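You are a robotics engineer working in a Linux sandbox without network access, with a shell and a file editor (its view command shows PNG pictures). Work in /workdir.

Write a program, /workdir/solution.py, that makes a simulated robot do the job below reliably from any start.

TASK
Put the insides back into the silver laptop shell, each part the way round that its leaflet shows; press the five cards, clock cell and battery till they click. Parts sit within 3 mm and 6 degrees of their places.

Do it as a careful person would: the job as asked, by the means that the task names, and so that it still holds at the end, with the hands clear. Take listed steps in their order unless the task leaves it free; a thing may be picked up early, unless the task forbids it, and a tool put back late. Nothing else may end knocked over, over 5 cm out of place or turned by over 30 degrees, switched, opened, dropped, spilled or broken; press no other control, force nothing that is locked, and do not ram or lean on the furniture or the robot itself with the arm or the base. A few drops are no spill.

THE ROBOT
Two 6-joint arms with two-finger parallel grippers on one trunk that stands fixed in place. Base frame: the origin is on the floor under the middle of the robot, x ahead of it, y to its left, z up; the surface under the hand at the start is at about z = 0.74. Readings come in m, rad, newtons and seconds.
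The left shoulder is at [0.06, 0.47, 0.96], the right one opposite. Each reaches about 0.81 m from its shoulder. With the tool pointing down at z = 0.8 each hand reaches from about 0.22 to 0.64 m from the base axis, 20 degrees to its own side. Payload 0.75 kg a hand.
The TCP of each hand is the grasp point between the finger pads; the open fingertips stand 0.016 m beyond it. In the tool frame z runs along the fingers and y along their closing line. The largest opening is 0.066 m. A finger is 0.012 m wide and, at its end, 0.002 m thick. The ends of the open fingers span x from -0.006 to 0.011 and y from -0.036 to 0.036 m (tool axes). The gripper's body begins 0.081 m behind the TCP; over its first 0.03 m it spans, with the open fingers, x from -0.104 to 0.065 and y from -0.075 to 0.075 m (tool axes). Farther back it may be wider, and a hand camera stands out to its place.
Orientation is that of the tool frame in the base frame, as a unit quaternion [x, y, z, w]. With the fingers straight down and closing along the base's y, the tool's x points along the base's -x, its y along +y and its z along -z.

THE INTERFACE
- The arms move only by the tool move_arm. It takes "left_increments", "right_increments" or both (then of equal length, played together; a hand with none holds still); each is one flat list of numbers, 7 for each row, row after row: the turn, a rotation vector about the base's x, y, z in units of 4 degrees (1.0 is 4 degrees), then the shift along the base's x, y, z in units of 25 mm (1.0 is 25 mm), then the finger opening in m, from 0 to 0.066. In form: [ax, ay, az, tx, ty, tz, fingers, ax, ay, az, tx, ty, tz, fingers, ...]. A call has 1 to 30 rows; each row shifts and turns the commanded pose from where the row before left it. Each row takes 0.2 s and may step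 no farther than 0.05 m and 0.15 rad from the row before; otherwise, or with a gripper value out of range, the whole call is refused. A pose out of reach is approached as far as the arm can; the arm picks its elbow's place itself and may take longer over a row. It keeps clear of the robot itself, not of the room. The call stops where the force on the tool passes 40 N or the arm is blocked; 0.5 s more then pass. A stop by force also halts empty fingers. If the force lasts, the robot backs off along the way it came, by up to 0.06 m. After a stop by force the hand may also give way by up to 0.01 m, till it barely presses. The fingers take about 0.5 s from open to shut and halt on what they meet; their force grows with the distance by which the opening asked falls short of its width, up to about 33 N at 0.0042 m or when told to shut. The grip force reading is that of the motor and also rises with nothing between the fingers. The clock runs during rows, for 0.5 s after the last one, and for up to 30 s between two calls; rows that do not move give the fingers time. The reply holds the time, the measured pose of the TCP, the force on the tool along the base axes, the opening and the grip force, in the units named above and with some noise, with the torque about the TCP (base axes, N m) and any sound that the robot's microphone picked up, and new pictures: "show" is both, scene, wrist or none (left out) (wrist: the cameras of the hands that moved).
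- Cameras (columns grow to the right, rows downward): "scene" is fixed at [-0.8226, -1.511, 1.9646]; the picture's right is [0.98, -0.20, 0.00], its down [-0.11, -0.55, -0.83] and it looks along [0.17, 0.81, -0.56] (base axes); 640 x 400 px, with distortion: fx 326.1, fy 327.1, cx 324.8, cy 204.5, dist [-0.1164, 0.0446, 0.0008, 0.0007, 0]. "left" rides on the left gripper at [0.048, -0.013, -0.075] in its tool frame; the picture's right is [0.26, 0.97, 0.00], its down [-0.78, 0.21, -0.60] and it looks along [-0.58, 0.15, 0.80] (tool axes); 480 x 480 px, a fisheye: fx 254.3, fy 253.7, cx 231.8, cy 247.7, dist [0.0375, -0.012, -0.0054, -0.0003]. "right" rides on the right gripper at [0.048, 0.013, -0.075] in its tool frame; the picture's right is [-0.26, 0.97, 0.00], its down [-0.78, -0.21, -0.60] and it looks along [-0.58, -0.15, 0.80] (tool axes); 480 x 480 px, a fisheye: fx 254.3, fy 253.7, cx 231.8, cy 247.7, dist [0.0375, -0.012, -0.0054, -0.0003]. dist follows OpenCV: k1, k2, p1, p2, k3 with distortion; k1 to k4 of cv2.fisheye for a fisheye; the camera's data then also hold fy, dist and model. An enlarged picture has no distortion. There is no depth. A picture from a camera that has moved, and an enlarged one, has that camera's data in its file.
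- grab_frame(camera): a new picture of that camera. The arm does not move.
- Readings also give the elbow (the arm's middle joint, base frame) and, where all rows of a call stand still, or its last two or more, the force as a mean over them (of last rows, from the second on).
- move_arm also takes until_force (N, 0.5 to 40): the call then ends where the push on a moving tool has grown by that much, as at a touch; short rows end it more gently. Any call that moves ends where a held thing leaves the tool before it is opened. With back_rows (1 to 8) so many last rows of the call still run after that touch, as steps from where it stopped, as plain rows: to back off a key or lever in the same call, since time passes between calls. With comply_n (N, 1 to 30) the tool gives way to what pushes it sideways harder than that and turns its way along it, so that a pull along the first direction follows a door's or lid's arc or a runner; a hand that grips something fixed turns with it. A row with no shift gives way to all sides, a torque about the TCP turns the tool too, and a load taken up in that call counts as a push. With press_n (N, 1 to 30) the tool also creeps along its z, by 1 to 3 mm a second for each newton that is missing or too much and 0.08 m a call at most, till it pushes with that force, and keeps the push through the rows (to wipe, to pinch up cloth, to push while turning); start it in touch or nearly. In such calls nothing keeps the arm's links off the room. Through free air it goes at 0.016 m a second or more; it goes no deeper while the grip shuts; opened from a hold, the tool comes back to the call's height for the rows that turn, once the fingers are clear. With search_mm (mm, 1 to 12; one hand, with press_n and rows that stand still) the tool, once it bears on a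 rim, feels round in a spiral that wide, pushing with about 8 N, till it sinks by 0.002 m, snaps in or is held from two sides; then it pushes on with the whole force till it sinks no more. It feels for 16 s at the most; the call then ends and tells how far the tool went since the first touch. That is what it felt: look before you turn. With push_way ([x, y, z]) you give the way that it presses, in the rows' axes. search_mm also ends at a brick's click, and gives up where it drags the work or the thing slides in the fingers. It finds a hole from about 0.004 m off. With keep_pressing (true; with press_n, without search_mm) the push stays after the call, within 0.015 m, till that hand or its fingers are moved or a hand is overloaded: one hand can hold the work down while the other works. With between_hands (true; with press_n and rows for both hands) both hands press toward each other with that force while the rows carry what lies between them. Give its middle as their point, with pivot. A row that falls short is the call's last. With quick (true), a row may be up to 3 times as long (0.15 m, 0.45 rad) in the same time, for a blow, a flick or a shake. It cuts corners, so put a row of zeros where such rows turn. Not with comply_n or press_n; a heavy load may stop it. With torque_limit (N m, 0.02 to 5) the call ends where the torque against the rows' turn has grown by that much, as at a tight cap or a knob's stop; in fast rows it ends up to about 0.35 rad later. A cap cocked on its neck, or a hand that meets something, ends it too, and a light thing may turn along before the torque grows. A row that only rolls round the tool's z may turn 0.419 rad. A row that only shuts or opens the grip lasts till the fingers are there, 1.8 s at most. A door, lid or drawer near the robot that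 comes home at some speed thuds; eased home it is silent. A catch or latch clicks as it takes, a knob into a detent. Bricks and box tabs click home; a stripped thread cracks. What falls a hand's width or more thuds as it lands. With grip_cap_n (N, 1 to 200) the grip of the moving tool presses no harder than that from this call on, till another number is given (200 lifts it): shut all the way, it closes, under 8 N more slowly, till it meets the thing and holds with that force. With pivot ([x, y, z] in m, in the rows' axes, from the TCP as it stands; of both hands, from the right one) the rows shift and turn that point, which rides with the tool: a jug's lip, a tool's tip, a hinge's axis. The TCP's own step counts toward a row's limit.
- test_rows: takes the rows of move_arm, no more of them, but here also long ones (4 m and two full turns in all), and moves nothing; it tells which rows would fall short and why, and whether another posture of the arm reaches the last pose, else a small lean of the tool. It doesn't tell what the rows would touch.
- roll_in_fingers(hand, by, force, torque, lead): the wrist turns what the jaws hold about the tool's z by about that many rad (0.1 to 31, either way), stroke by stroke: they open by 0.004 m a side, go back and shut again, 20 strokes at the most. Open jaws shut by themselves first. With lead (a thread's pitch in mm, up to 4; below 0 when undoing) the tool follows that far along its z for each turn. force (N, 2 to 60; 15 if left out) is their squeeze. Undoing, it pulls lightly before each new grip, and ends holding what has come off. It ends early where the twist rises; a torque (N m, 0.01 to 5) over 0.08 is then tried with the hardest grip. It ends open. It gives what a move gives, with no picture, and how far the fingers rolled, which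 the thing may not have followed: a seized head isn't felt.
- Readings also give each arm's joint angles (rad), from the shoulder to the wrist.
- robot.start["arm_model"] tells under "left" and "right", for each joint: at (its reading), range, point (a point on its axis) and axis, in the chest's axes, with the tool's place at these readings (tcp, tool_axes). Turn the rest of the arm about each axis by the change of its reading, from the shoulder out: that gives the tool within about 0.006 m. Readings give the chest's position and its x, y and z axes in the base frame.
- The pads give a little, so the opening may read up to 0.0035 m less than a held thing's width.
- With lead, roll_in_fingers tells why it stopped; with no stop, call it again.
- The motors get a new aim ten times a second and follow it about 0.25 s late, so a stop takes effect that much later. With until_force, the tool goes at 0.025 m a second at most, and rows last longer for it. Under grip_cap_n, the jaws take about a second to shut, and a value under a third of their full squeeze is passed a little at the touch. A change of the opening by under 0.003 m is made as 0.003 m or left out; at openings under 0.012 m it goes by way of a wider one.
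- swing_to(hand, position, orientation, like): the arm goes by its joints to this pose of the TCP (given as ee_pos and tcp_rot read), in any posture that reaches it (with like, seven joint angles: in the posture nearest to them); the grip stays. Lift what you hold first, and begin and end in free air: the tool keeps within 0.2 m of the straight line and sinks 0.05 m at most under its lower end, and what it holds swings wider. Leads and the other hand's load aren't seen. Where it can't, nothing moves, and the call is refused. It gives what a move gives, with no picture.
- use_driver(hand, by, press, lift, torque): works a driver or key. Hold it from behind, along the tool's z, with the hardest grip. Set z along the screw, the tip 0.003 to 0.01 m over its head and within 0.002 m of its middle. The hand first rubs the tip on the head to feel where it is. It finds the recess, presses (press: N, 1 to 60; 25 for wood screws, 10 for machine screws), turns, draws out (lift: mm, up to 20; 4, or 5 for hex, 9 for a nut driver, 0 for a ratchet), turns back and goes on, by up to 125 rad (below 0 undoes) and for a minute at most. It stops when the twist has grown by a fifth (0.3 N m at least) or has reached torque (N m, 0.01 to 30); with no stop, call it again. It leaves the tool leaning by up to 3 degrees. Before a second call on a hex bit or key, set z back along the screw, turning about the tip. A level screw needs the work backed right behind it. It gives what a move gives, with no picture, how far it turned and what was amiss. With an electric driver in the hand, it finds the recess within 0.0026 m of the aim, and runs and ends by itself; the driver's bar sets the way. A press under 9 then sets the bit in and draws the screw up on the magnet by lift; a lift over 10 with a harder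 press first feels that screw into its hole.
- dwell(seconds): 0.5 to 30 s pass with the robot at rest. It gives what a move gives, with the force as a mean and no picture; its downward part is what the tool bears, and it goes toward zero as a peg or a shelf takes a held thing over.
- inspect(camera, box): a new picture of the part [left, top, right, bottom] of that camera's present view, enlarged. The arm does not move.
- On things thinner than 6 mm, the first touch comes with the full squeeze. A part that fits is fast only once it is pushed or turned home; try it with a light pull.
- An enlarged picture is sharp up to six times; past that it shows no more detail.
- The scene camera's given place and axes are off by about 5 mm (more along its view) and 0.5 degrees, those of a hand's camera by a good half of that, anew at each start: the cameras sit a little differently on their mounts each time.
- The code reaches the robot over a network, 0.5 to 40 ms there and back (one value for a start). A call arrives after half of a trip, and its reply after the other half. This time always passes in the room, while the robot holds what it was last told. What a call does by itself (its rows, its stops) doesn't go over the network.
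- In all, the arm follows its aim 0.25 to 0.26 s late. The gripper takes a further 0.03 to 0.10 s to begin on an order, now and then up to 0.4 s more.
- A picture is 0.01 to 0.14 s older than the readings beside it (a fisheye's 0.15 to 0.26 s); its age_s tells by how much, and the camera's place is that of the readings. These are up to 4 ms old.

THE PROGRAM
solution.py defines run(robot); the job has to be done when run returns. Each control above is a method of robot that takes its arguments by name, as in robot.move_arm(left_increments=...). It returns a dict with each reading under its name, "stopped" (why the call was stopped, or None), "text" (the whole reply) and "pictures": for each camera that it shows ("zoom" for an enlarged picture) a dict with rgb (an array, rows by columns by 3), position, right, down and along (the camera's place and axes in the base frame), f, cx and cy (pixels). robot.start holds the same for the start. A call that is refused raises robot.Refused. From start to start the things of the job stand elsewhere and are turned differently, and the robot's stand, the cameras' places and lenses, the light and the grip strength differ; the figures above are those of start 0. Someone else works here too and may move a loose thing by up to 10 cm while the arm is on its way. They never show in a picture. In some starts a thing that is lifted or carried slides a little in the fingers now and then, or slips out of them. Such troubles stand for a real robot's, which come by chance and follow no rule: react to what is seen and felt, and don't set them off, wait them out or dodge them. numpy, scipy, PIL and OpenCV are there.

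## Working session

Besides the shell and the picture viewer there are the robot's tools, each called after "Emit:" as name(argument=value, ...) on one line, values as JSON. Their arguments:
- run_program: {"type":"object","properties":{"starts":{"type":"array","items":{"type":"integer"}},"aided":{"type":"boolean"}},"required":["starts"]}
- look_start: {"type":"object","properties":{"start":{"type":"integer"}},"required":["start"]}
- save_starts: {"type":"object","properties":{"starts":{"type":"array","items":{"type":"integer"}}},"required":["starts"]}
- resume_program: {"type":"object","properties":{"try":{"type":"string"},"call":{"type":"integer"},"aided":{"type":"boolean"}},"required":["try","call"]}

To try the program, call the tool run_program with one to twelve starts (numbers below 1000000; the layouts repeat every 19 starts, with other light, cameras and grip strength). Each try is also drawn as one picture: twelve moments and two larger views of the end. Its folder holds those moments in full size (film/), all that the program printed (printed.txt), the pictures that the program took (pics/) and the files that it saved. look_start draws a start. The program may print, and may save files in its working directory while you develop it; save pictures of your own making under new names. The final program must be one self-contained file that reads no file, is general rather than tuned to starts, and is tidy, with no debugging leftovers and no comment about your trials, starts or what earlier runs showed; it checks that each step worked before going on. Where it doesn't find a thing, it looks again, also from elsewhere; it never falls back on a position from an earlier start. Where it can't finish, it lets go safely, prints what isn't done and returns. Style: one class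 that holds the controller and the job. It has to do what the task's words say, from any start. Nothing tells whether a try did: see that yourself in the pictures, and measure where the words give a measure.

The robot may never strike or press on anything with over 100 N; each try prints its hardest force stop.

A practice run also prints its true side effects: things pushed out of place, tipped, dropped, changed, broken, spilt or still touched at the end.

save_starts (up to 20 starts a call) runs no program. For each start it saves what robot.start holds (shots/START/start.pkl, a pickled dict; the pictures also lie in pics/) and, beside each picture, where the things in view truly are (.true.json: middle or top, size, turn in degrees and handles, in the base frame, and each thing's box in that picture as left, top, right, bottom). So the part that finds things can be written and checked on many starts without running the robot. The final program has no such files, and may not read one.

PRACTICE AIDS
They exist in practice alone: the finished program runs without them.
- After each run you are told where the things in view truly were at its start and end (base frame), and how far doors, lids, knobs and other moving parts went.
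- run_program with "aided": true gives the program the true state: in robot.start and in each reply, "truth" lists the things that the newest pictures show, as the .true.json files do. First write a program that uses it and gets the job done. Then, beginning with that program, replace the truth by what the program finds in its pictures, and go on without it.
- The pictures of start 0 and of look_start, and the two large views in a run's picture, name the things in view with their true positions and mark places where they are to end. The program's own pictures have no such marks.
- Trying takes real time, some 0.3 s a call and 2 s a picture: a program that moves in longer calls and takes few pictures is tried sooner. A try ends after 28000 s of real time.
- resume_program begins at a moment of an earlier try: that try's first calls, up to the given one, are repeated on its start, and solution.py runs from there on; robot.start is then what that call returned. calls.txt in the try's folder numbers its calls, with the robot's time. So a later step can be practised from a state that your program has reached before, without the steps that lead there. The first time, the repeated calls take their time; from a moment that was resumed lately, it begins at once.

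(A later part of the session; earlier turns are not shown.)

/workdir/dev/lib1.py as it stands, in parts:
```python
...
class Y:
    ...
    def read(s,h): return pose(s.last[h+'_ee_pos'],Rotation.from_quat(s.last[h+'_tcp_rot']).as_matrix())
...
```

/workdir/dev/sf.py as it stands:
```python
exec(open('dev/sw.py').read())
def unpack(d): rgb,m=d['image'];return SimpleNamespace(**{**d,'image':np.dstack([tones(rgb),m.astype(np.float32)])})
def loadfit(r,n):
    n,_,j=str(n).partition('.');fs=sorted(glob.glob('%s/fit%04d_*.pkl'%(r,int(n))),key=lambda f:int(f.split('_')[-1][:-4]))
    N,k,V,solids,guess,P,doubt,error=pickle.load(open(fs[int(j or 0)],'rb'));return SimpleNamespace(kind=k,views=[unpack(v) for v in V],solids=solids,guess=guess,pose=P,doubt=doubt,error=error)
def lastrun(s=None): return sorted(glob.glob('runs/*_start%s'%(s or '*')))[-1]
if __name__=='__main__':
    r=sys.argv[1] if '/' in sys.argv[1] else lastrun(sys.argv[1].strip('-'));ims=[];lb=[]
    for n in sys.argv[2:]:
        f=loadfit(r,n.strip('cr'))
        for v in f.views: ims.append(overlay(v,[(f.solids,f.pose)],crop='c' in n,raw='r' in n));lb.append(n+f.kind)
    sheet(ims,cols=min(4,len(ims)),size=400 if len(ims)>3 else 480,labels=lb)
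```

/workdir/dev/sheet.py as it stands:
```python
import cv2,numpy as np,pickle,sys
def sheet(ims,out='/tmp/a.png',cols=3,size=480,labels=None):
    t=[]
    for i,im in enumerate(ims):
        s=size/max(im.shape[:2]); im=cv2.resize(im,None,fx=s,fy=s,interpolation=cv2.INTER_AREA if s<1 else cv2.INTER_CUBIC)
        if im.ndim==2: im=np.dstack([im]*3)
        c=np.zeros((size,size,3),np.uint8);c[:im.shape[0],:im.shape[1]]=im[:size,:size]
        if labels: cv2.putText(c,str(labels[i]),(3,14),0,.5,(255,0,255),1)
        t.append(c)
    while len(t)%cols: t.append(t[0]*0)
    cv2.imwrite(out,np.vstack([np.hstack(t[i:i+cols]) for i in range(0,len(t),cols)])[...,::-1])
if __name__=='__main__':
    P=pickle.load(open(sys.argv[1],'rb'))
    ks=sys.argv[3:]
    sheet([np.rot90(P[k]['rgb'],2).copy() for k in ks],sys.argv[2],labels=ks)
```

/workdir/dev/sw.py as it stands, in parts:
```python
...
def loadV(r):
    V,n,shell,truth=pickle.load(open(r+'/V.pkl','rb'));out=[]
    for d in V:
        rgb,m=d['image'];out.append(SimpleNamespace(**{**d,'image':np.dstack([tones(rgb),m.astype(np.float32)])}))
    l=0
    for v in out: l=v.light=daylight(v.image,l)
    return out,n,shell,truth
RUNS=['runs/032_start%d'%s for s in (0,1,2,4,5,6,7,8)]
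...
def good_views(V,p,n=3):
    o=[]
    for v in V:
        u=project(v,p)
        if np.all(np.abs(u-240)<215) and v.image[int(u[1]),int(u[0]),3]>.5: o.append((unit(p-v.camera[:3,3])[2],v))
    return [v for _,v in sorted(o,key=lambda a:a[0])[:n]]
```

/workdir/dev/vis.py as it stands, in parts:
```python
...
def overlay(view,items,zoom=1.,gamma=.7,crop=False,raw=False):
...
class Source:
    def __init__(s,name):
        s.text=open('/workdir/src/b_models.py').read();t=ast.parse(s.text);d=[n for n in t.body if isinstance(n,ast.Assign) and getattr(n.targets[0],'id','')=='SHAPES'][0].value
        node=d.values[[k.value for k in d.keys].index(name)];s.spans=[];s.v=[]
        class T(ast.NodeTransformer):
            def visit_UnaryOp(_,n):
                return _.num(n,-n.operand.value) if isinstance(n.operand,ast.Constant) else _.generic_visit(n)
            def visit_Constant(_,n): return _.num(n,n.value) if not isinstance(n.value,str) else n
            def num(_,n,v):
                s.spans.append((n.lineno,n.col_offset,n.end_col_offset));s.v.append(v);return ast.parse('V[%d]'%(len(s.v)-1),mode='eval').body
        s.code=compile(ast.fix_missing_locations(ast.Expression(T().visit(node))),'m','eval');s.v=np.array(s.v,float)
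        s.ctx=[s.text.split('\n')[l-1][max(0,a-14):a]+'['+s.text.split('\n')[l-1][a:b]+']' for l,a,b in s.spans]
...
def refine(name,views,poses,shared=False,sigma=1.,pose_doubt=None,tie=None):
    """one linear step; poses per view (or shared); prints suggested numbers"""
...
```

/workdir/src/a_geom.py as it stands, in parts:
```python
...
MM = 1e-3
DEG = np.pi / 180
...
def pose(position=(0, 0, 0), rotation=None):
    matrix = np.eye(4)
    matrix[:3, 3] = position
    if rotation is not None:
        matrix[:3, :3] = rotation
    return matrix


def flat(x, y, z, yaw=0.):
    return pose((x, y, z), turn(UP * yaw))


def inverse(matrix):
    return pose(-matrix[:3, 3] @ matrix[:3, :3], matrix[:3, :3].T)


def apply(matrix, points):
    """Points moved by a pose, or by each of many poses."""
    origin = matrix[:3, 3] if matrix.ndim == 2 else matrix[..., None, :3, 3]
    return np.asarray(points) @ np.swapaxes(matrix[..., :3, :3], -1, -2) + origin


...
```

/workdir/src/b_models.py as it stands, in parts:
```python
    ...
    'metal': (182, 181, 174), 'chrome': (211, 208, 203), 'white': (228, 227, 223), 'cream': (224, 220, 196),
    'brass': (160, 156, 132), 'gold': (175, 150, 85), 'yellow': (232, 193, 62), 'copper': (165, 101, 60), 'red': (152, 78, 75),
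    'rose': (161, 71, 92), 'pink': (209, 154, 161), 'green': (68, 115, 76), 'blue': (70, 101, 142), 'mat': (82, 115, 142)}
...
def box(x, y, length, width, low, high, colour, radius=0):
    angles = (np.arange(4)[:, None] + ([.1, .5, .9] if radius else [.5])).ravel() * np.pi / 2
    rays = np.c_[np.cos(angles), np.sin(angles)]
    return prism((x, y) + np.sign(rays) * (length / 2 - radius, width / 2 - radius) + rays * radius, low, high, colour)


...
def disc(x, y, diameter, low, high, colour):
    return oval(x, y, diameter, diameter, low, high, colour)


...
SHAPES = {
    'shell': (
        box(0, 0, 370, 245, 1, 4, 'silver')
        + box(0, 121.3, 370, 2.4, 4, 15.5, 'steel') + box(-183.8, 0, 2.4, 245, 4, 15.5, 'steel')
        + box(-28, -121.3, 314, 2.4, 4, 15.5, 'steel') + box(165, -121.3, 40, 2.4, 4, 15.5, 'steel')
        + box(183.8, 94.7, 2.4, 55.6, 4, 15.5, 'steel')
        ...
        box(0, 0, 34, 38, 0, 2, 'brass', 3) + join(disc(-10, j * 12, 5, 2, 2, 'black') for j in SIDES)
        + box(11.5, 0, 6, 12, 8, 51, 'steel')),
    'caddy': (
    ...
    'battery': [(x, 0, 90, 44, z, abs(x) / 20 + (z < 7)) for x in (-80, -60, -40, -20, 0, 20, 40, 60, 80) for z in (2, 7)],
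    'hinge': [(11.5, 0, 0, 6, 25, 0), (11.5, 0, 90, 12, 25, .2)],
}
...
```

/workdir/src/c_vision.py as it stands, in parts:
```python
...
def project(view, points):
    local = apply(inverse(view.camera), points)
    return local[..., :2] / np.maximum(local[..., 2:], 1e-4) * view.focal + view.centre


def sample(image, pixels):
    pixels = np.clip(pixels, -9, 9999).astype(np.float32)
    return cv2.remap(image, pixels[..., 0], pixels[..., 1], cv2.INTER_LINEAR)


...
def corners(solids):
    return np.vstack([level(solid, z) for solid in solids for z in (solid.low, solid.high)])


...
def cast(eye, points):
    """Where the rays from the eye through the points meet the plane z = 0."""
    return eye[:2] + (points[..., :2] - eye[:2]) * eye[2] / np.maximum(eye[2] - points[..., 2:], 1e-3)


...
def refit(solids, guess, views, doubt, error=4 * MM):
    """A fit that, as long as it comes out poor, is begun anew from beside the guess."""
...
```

View /workdir/dev/leaf.png

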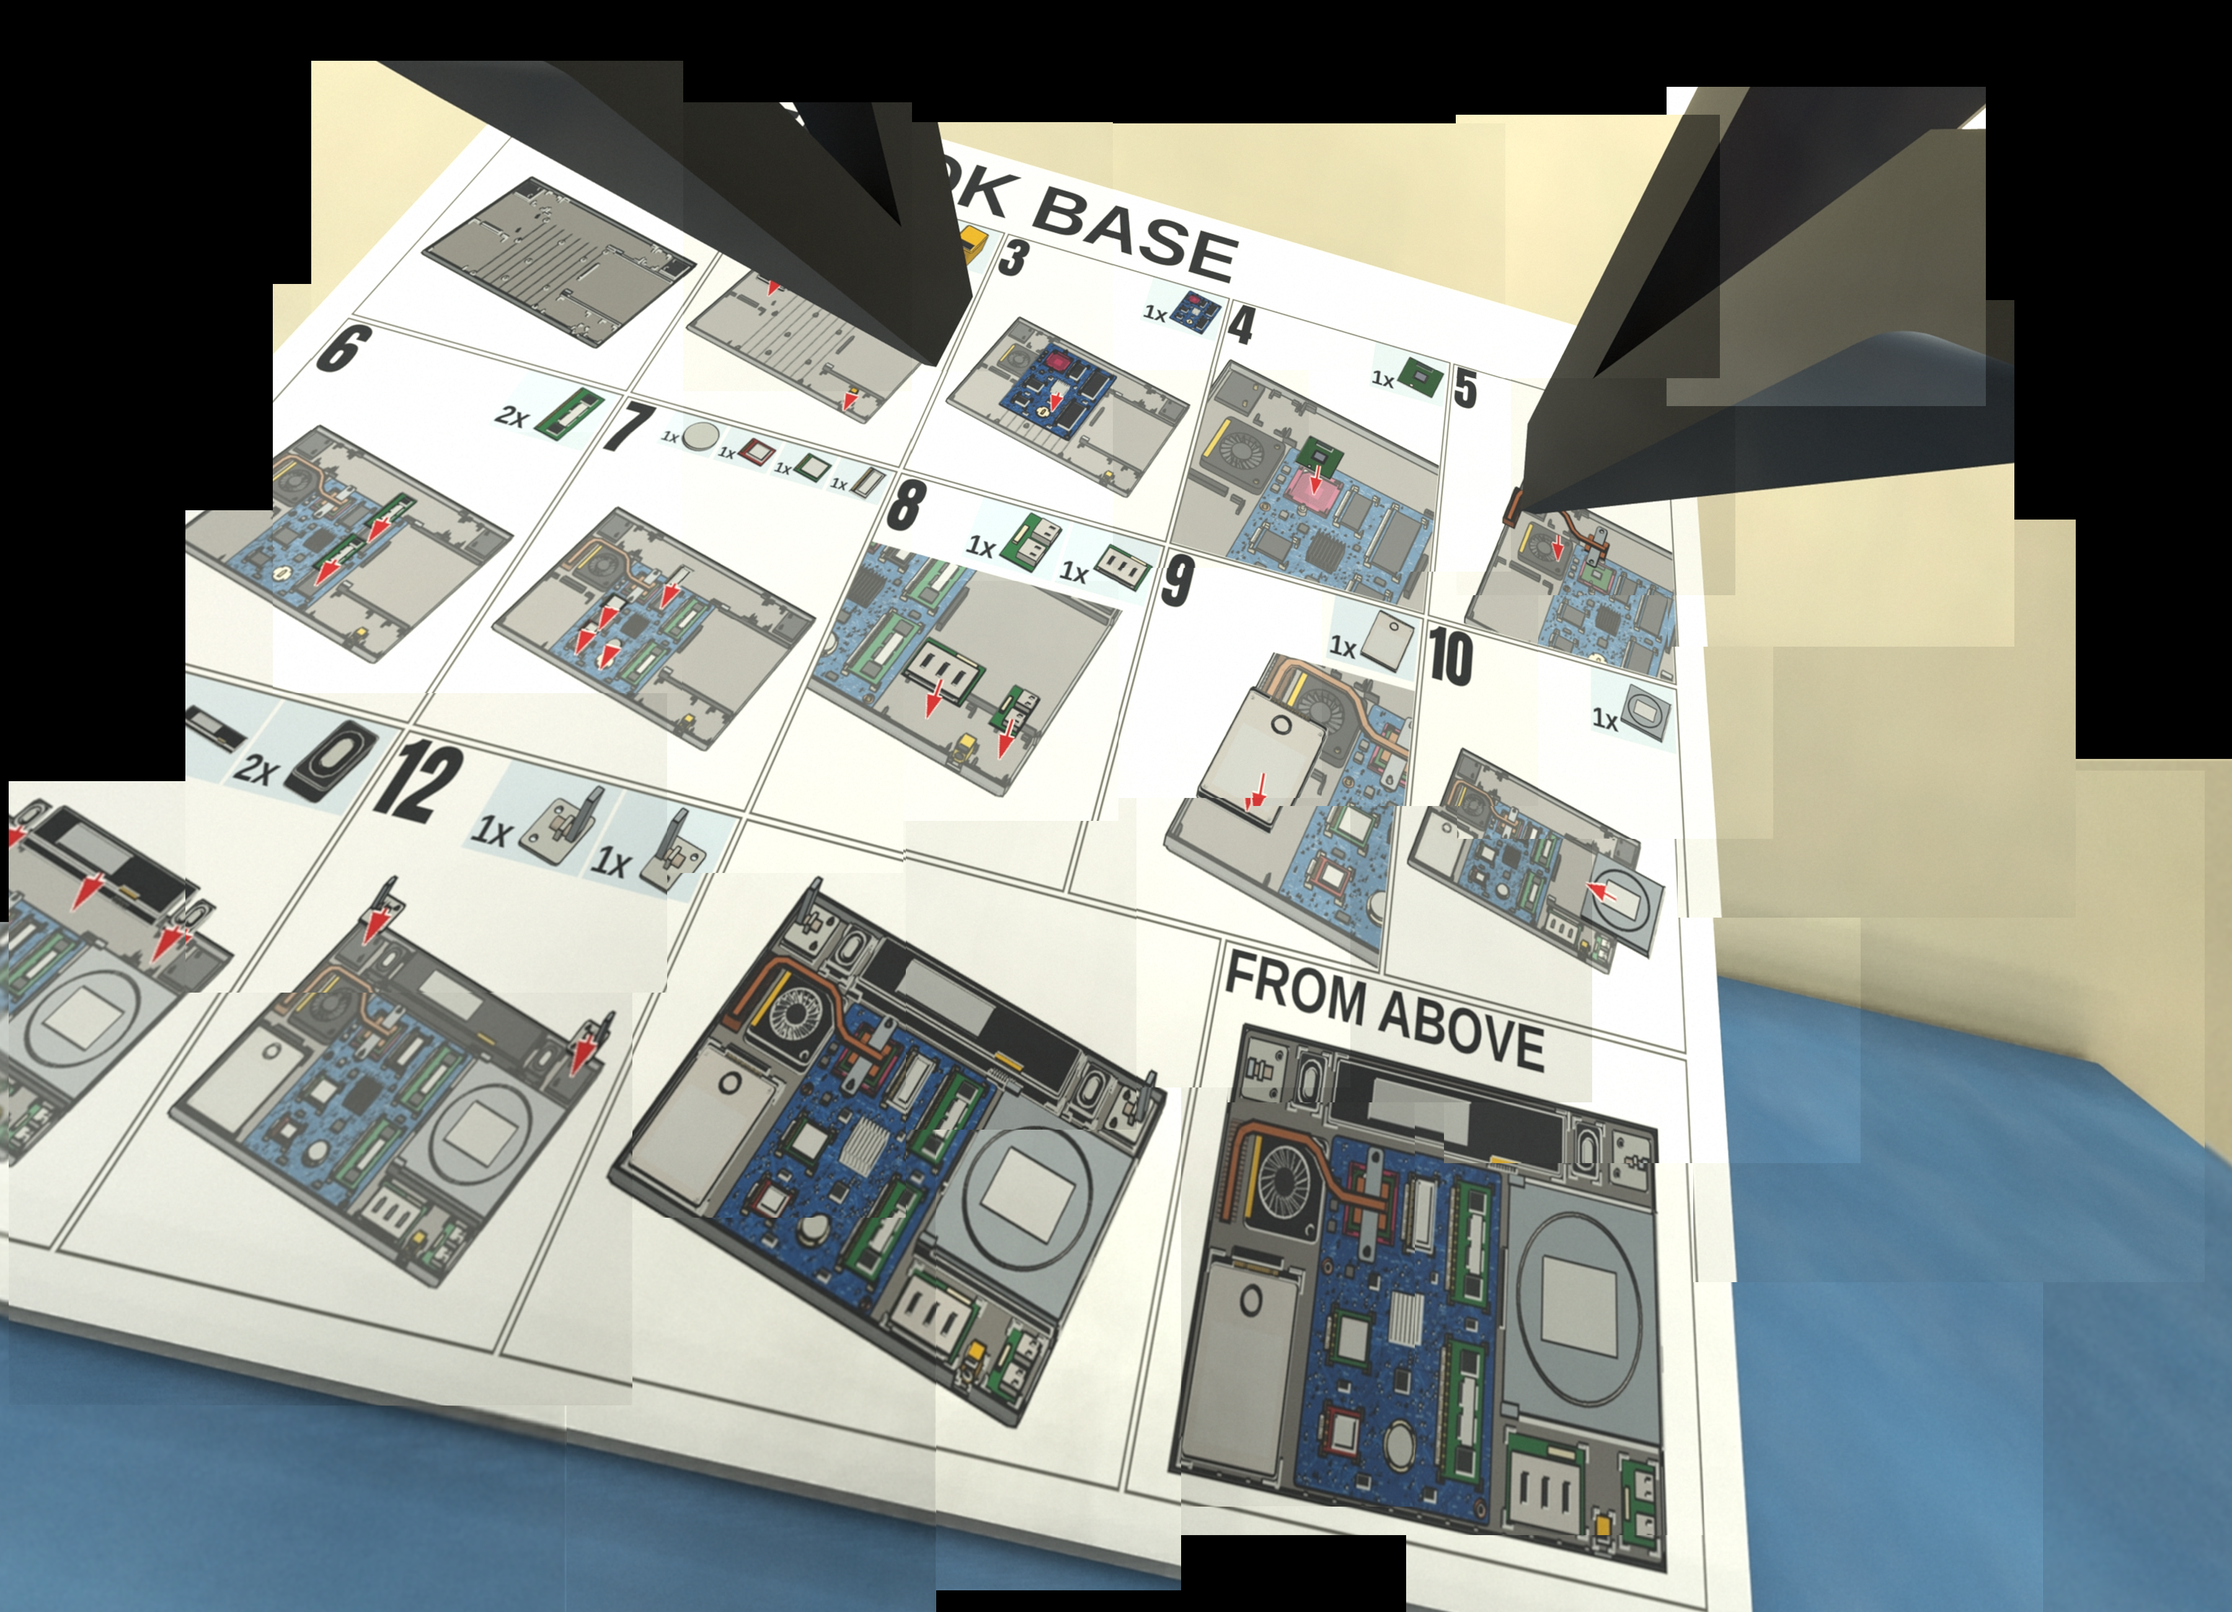

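```bash
cd /workdir; python3 - <<'E'
exec(open('dev/sf.py').read().split("if __name__")[0])
ims=[];lb=[]
for n in (1123,1126,1135,1190,1192,1194,1212,1215):
    f=loadfit('runs/038_start3',n) if n!=1190 else loadfit('runs/038_start3','1190.1')
    ims.append(overlay(f.views[0],[(f.solids,f.pose)],crop=True,raw=True));lb.append('%s %s'%(n,f.pose[:2,3]))
sheet(ims,cols=4,size=480,labels=lb)
E
```

```text
(no output)
```

View /tmp/a.png

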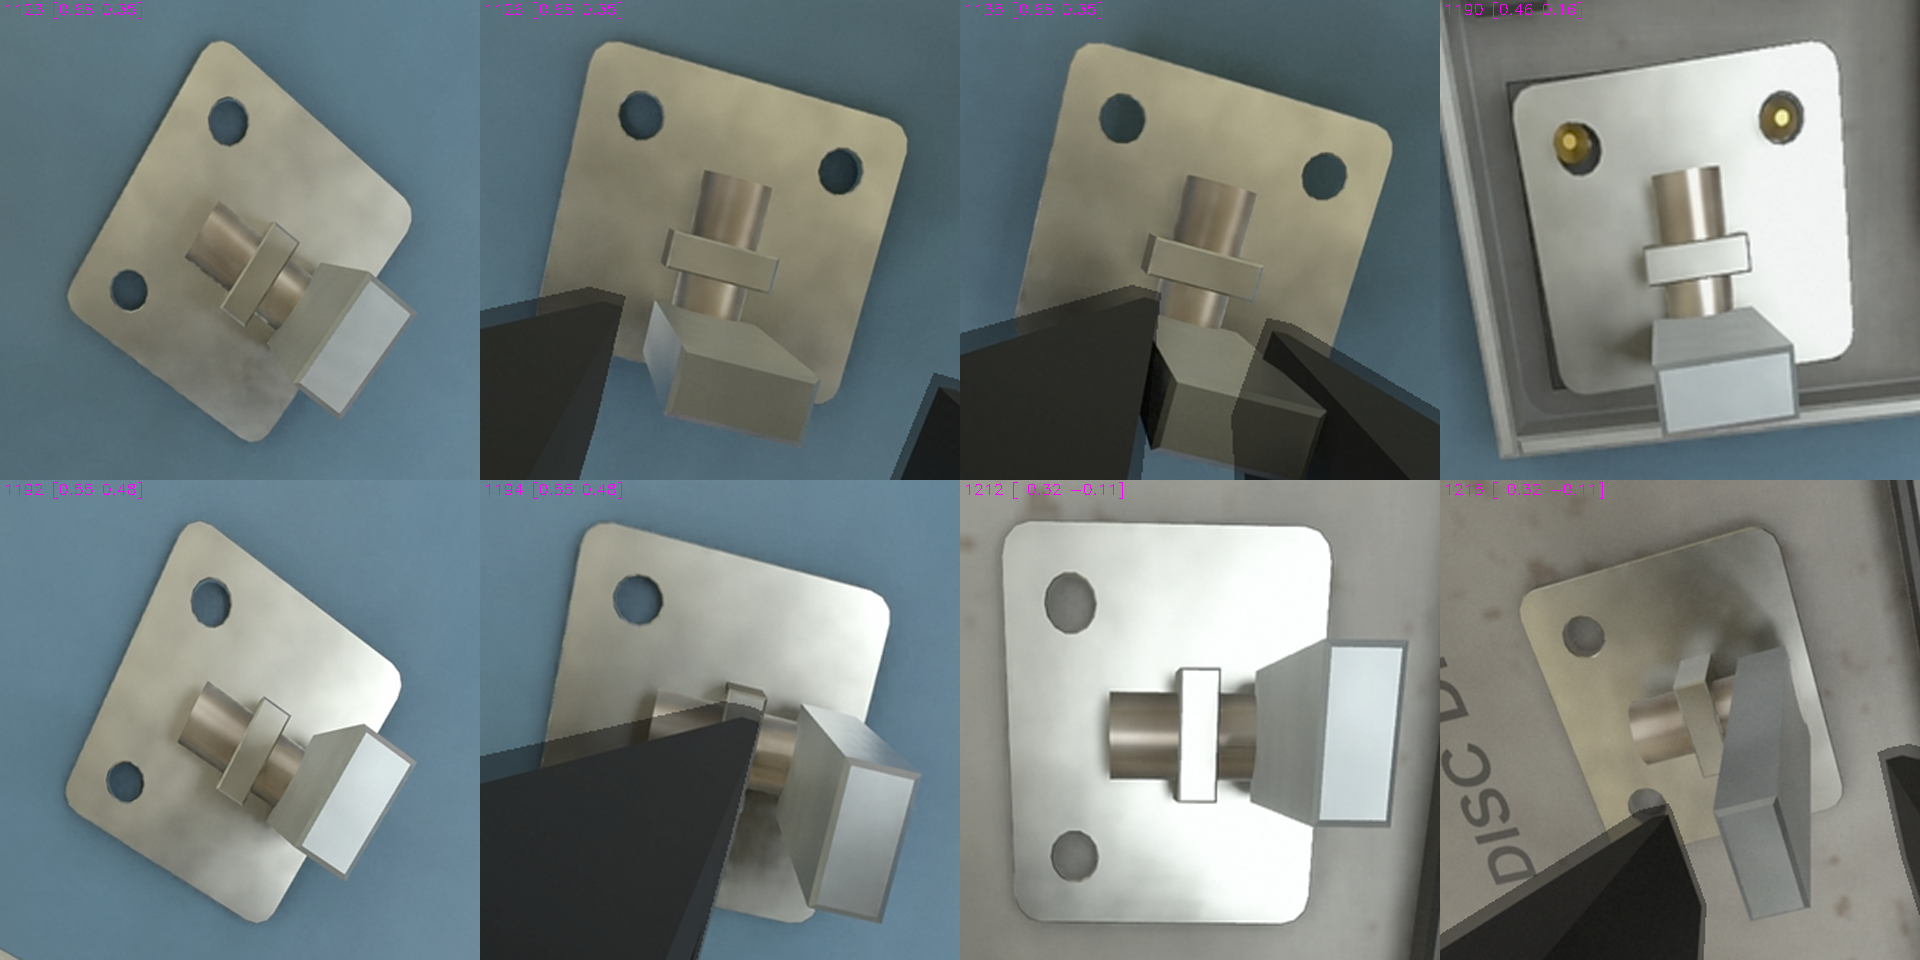

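```bash
cd /workdir; cat > dev/h1.py <<'E'
exec(open('dev/sf.py').read().split("if __name__")[0])
g=np.arange(-19,19.1,.5)*MM;X,Y=np.meshgrid(g,g)
def rect(v,P):
    im=sample(v.image,project(v,apply(P,np.dstack([X,Y,0*X+.002]))));eye=apply(inverse(P@flat(0,0,.002)),v.camera[:3,3])
    m=np.uint8((abs(X)<.0152)&(abs(Y)<.0172)&(im[...,3]>.99))
    for s in box(11.5,0,9,15,0,50,'')+box(3,0,22,11,0,11,'')+box(2,0,7,15,0,13,'')+disc(-10,12,8,0,0,'')+disc(-10,-12,8,0,0,''):
        cv2.fillConvexPoly(m,cv2.convexHull(np.int32((cast(eye,corners([s]))+.019)/.0005)),0)
    L=im[...,:3].mean(2);m=np.float32(m*(L<5.55));b=lambda s:cv2.GaussianBlur(L*m,(0,0),s)/(cv2.GaussianBlur(m,(0,0),s)+1e-6)
    return (b(1.5)-b(8)),m
def show(d,m): return np.uint8(np.clip(128+d*1500,0,255)*m)
if __name__=='__main__':
  ims=[];lb=[]
  for n in (1123,1126,1135,'1190.1',1192,1194,1212,1215):
    f=loadfit('runs/038_start3',n);ims.append(show(*rect(f.views[0],f.pose)));lb.append(n)
  for r in RUNS:
    V,n,shell,truth=loadV(r);T={t['name']:t for t in truth} if isinstance(truth,list) else truth
    for side in('right','left'):
        t=[t for k,t in T.items() if side+' lid' in str(k)]
        if not t: ims+=[np.zeros((9,9),np.uint8)]*2;lb+=['']*2;continue
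        t=t[0];P=flat(*t['centre'][:2],.74,(t['yaw']+180*(side=='left'))*DEG);vs=good_views(V,P[:3,3],2)
        for v in (vs*2)[:2]:
            f=refit(SHAPES['hinge'],P,[v],[.004]*3+[.03]*3,.005);ims.append(show(*rect(v,f.pose)));lb.append('%s %s %.1f'%(r[-1],side,f.quality))
  sheet(ims,cols=8,size=200,labels=lb)
E
python3 dev/h1.py
```

```text
(no output)
```

View /tmp/a.png

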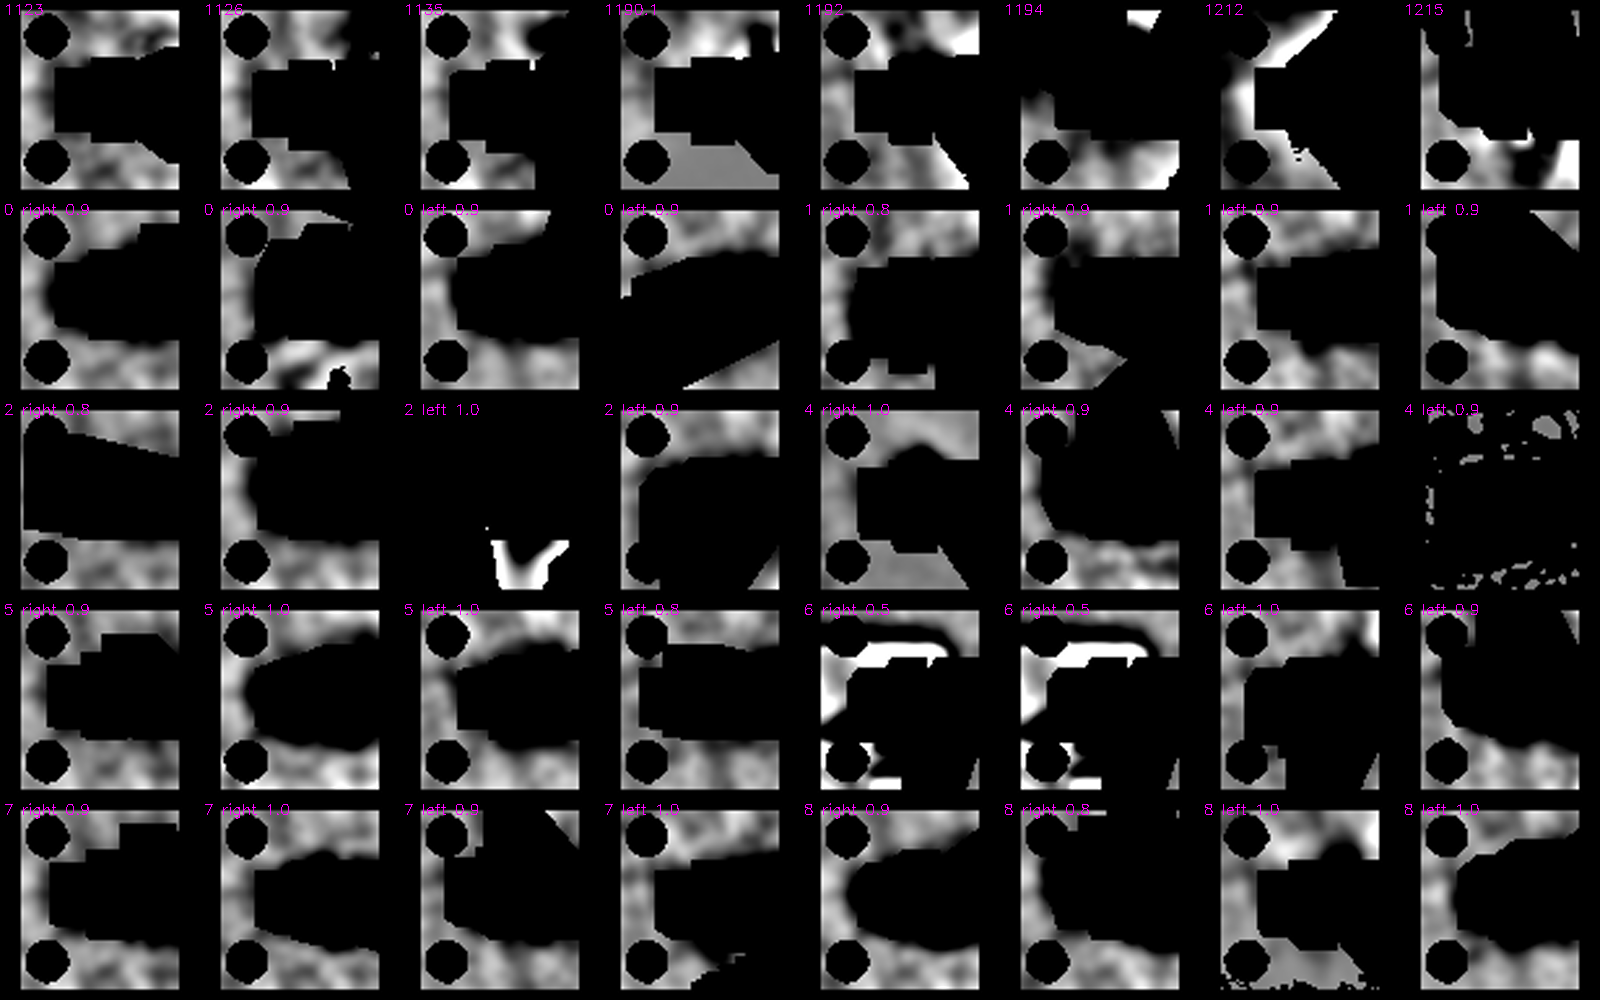

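```bash
cd /workdir; sed -n 40,70p dev/vis.py; python3 - <<'E'
p='src/b_models.py';s=open(p).read()
s=s.replace("+ box(11.5, 0, 6, 12, 8, 51, 'steel')),","+ box(-2.5, 0, 5, 8, 9, 9, 'tan') + box(2, 0, 4, 12, 2, 14, 'brass') + box(11.5, 0, 6, 12, 4, 51, 'steel')),")
s=s.replace("'brass': (160, 156, 132), ","'brass': (160, 156, 132), 'tan': (125, 110, 95), ")
open(p,'w').write(s)
E
cat > dev/h2.py <<'E'
exec(open('dev/sf.py').read().split("if __name__")[0])
F=[loadfit('runs/038_start3',n) for n in (1123,1126,1135,'1190.1',1192,1194,1212,1215)]
R=[refit(SHAPES['hinge'],f.guess,f.views,f.doubt,f.error) for f in F];print([round(r.quality,2) for r in R])
if len(sys.argv)>1: refine('hinge',[f.views[0] for f in F],[r.pose for r in R])
sheet([overlay(f.views[0],[(SHAPES['hinge'],r.pose)],crop=True) for f,r in zip(F,R)],cols=4,size=400)
E
python3 dev/h2.py 1
```

```text
    dA=np.array(dA);dB=np.array(dB);R=[];Sc=[];st=[]
    for i,(v,P) in enumerate(zip(views,poses)):
        step=max(.2*MM,1.26*abs(apply(inverse(P),v.camera[:3,3])[2])/v.focal);m=match_edges(solids,P,v,step,10)
        if not m: continue
        J=np.einsum('knc,nc->nk',dA[:,m.edge]*(1-m.share[:,None])+dB[:,m.edge]*m.share[:,None],m.rows[:,:3])
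        Z=np.zeros((len(J),6*len(views)+6));Z[:,6*i:6*i+6]=m.rows;Z[:,-6:]=m.rows;R.append(np.c_[J,Z]);Sc.append(m.scores)
    R=np.vstack(R);Sc=np.vstack(Sc);pd=np.array(pose_doubt if pose_doubt is not None else [.004]*3+[.02]*3)
    W=np.diag(np.r_[np.ones(n)/sigma**2,np.tile(1/pd**2,len(views)),1/np.array([.005,.005,.0003,.003,.003,.05])**2]);x=np.zeros(R.shape[1])
    for sp in(8,6,4,3,2,2,1.5,1.5,1.2):
        s,p=pick_peaks(Sc,R@x,sp);w=np.clip(2*p-.7,0,1)/(1+((s-R@x)/sp)**2)**2/6
        H=R.T*w@R+W;x=np.linalg.solve(H,R.T*w@s)
    sd=np.sqrt(np.diag(np.linalg.inv(H)))[:n]
    return S,x[:n],sd,[P@nudged(np.eye(4),x[n+6*i:n+6*i+6]+x[-6:]) for i,P in enumerate(poses)]
def suggest(S,dx,sd):
    L=S.text.split('\n');ls=sorted({l for l,_,_ in S.spans})
    for (l,a,b),v,d,e in sorted(zip(S.spans,S.v,dx,sd),reverse=True):
        if abs(d)>.12: L[l-1]=L[l-1][:a]+'%g→%.1f%s'%(v,v+d,'?' if e>.4 else '')+L[l-1][b:]
    for l in ls: print(L[l-1].strip())
def colours(solids,views,poses):
    C={}
    for v,P in zip(views,poses):
        eye=apply(inverse(P),v.camera[:3,3]);c=cast(eye,corners(solids));o=c.min(0);st=max(np.ptp(c,axis=0).max()/500,.0002);f=paint(solids,eye,o,np.ptp(c,axis=0),st)
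        ok=cv2.erode(f,np.ones((3,3)))==cv2.dilate(f,np.ones((3,3)));g=np.dstack(np.meshgrid(np.arange(f.shape[1]),np.arange(f.shape[0]))+(0*f,))*st+np.r_[o,0]
        im=sample(v.image,project(v,apply(P,g)));ok&=im[...,3]>.99
        for k in np.unique(f[ok]):
            if k: C.setdefault((solids[(k-1)//2].colour,'top' if k%2 else 'side'),[]).append(np.median(np.exp(im[ok&(f==k)][:,:3])-14,0))
    for k,c in sorted(C.items()): print('  ',k,np.median(c,0).astype(int),np.percentile(np.mean(c,1),[5,95]).astype(int),end=';')
    print()
[np.float64(0.74), np.float64(0.61), np.float64(0.74), np.float64(0.75), np.float64(0.76), np.float64(0.73), np.float64(0.67), np.float64(0.72)]
```

View /tmp/a.png

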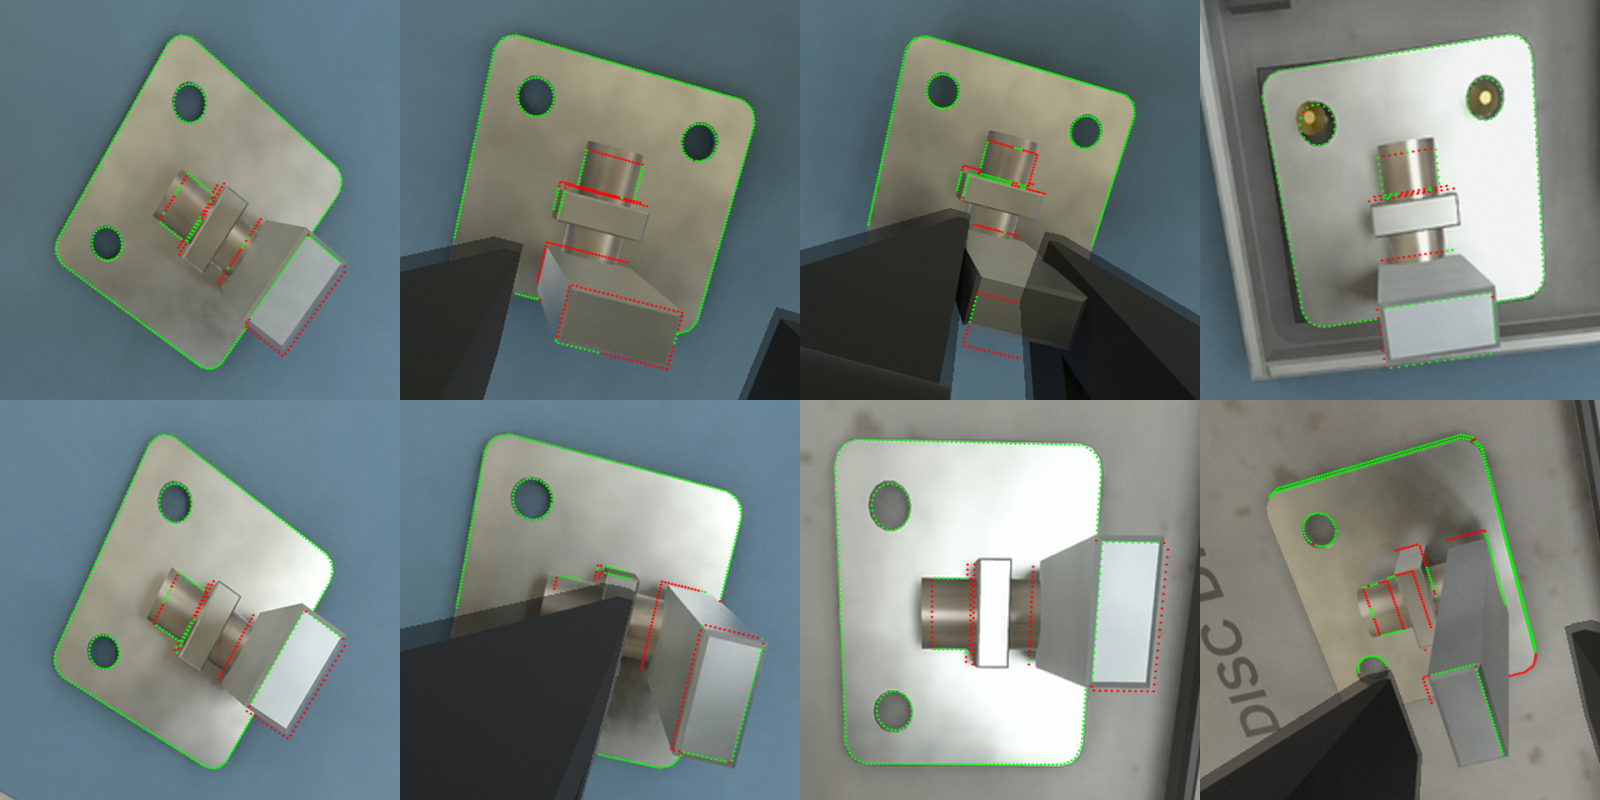

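```bash
cd /workdir; sed -i "s/box(-2.5, 0, 5, 8, 9, 9, 'tan') + box(2, 0, 4, 12, 2, 14, 'brass') + box(11.5, 0, 6, 12, 4, 51, 'steel')/box(1, 0, 14, 8, 9, 9, 'tan') + box(3, 0, 4, 12, 2, 14, 'brass') + box(11, 0, 6, 12, 8, 52, 'steel')/" src/b_models.py; sed -i "s/if len(sys.argv)>1: refine(\(.*\))$/if len(sys.argv)>1: suggest(*refine(\1)[:3])/" dev/h2.py; python3 dev/h2.py 1
```

```text
[np.float64(0.73), np.float64(0.72), np.float64(0.77), np.float64(0.84), np.float64(0.75), np.float64(0.7), np.float64(0.76), np.float64(0.72)]
box(0→-0.2?, 0, 34, 38, 0→0.5?, 2→2.6?, 'brass', 3) + join(disc(-10→-10.3?, j * 12, 5, 2, 2→2.6?, 'black') for j in SIDES)
+ box(1→1.2?, 0, 14→14.9, 8→7.7, 9, 9→9.5?, 'tan') + box(3→2.7?, 0, 4→3.7, 12→11.8, 2→1.7?, 14→12.8?, 'brass') + box(11→11.7?, 0→0.2, 6→5.0, 12→11.1, 8→7.3?, 52→51.8?, 'steel')),
```

View /tmp/a.png

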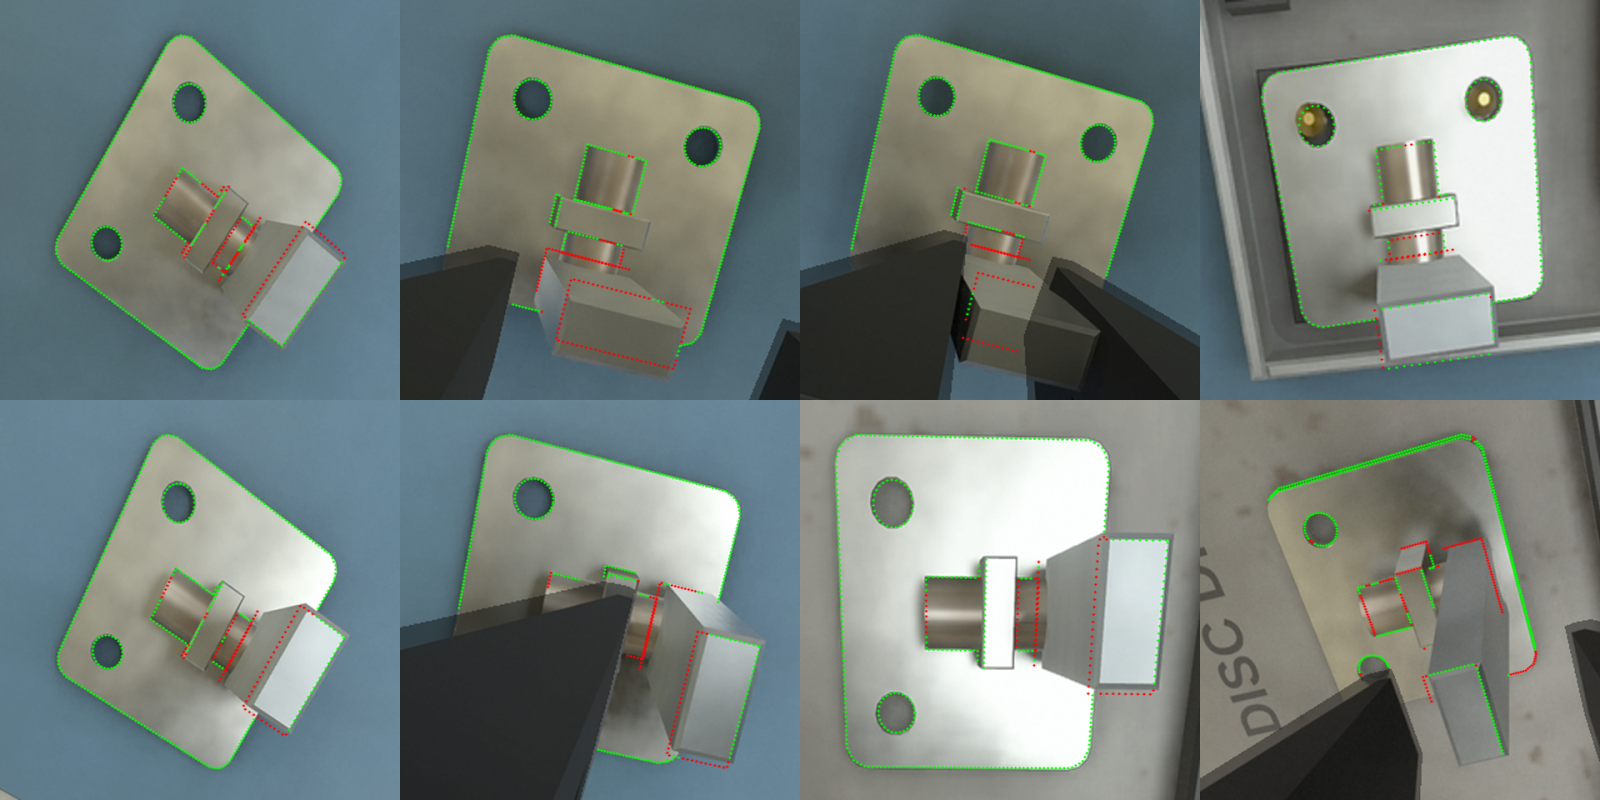

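```bash
cd /workdir; sed -i "s/box(1, 0, 14, 8, 9, 9, 'tan') + box(3, 0, 4, 12, 2, 14, 'brass') + box(11, 0, 6, 12, 8, 52, 'steel')/box(1.5, 0, 15, 7.8, 9, 9, 'tan') + box(3, 0, 3.8, 11.8, 2, 12.6, 'brass') + box(12, 0, 5.8, 11.8, 7, 51.6, 'steel')/; s/'hinge': \[(11.5, 0, 0, 6, 25, 0), (11.5, 0, 90, 12, 25, .2)\]/'hinge': [(12, 0, 0, 6, 25, 0), (12, 0, 90, 12, 25, .2)]/" src/b_models.py; python3 dev/h2.py 1; grep -n "battery" runs/038_start3/log.txt | sed -n 1,40p; cat dev/off.py
```

```text
[np.float64(0.82), np.float64(0.75), np.float64(0.8), np.float64(0.89), np.float64(0.82), np.float64(0.78), np.float64(0.82), np.float64(0.81)]
box(0, 0, 34, 38, 0, 2→2.2?, 'brass', 3) + join(disc(-10, j * 12, 5, 2, 2→2.4?, 'black') for j in SIDES)
+ box(1.5→1.4?, 0, 15→14.8, 7.8→7.6, 9, 9→9.4?, 'tan') + box(3, 0, 3.8, 11.8, 2→1.8?, 12.6→12.0?, 'brass') + box(12→12.1?, 0→0.2, 5.8→5.0, 11.8→11.1, 7→6.6?, 51.6, 'steel')),
4:80  > spot battery
48:150  > spot battery
735:1046 STATE battery t=1443 cpu=129
736:1046  > locate battery
737:1050      fit battery q0.97 n366 [-0.3 -0.6 -0.5 | -0.2 -0.1 -0.1]
738:1050      fit battery q0.66 n277 [-0.2 0.6 -0.3 | 0.2 -0.5 0.0]
739:1050    route battery c2.3 left w44 tip[ 0.6 -0.   9.5] lean30 
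740:1050  > pick battery
741:1052      fit battery q0.95 n243 [0.0 -0.5 -0.6 | -0.2 -0.3 -0.0]
744:1061      fit battery q0.88 n236 [-0.3 0.0 0.2 | -0.3 -0.2 -0.0]
745:1061    route battery c4.7 left w44 tip[ 0.1 -0.   7.3] lean30 RELAY [290.  310.  740.4]
749:1073 STATE battery t=1488 cpu=135
750:1073  > locate battery
751:1075      fit battery q0.93 n340 [0.1 -0.5 0.5 | -0.1 -0.5 -0.2]
752:1075      fit battery q0.62 n255 [-0.6 0.5 0.1 | 0.1 0.0 -0.0]
753:1075    route battery c1.5 left w44 tip[ 0.4 -0.   8.5] lean18 
754:1075  > pick battery
755:1077      fit battery q0.95 n246 [-0.3 0.7 -0.8 | -0.1 0.4 0.1]
758:1087      fit battery q0.94 n258 [-0.3 0.2 0.4 | 0.2 0.5 -0.1]
759:1087    route battery c4.7 left w44 tip[ 2.1 -0.1  7.4] lean19 RELAY [320.  310.  740.4]
763:1098 STATE battery t=1516 cpu=141
764:1098  > locate battery
765:1100      fit battery q0.93 n342 [0.8 -0.5 1.1 | -0.1 -1.1 -0.0]
766:1100      fit battery q0.59 n246 [-1.5 0.5 1.0 | 0.0 0.3 0.1]
767:1100    route battery c1.5 left w44 tip[ 0.4 -0.   8.5] lean18 
768:1100  > pick battery
769:1102      fit battery q0.96 n248 [-0.6 0.7 -1.3 | -0.1 0.2 0.1]
772:1112      fit battery q0.93 n257 [0.1 0.2 0.5 | 0.3 0.4 0.1]
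773:1112    route battery c4.7 left w44 tip[ 0.1 -0.1  7.9] lean19 RELAY [320.  310.  740.4]
exec(open('dev/sw.py').read())
exec(''.join(open(f).read() for f in sorted(glob.glob('src/[m-z]_*.py'))))
def offline(start):
    return LaptopAssembler(SimpleNamespace(start=pickle.load(open('shots/%d/start.pkl'%start,'rb'))))
def draw(a,im,step=.001):
    px=lambda p:np.int32(np.c_[.8-p[:,1],.85-p[:,0]]/step)
    for t in a.things():
        for s in t.solids[:1] if t.kind in('leaflet','shell','board') else t.solids: cv2.polylines(im,[px(apply(t.pose,level(s,s.high)))],True,(255,0,255))
    cv2.polylines(im,[px(a.mat[:,0])],True,(255,255,0));return im
```

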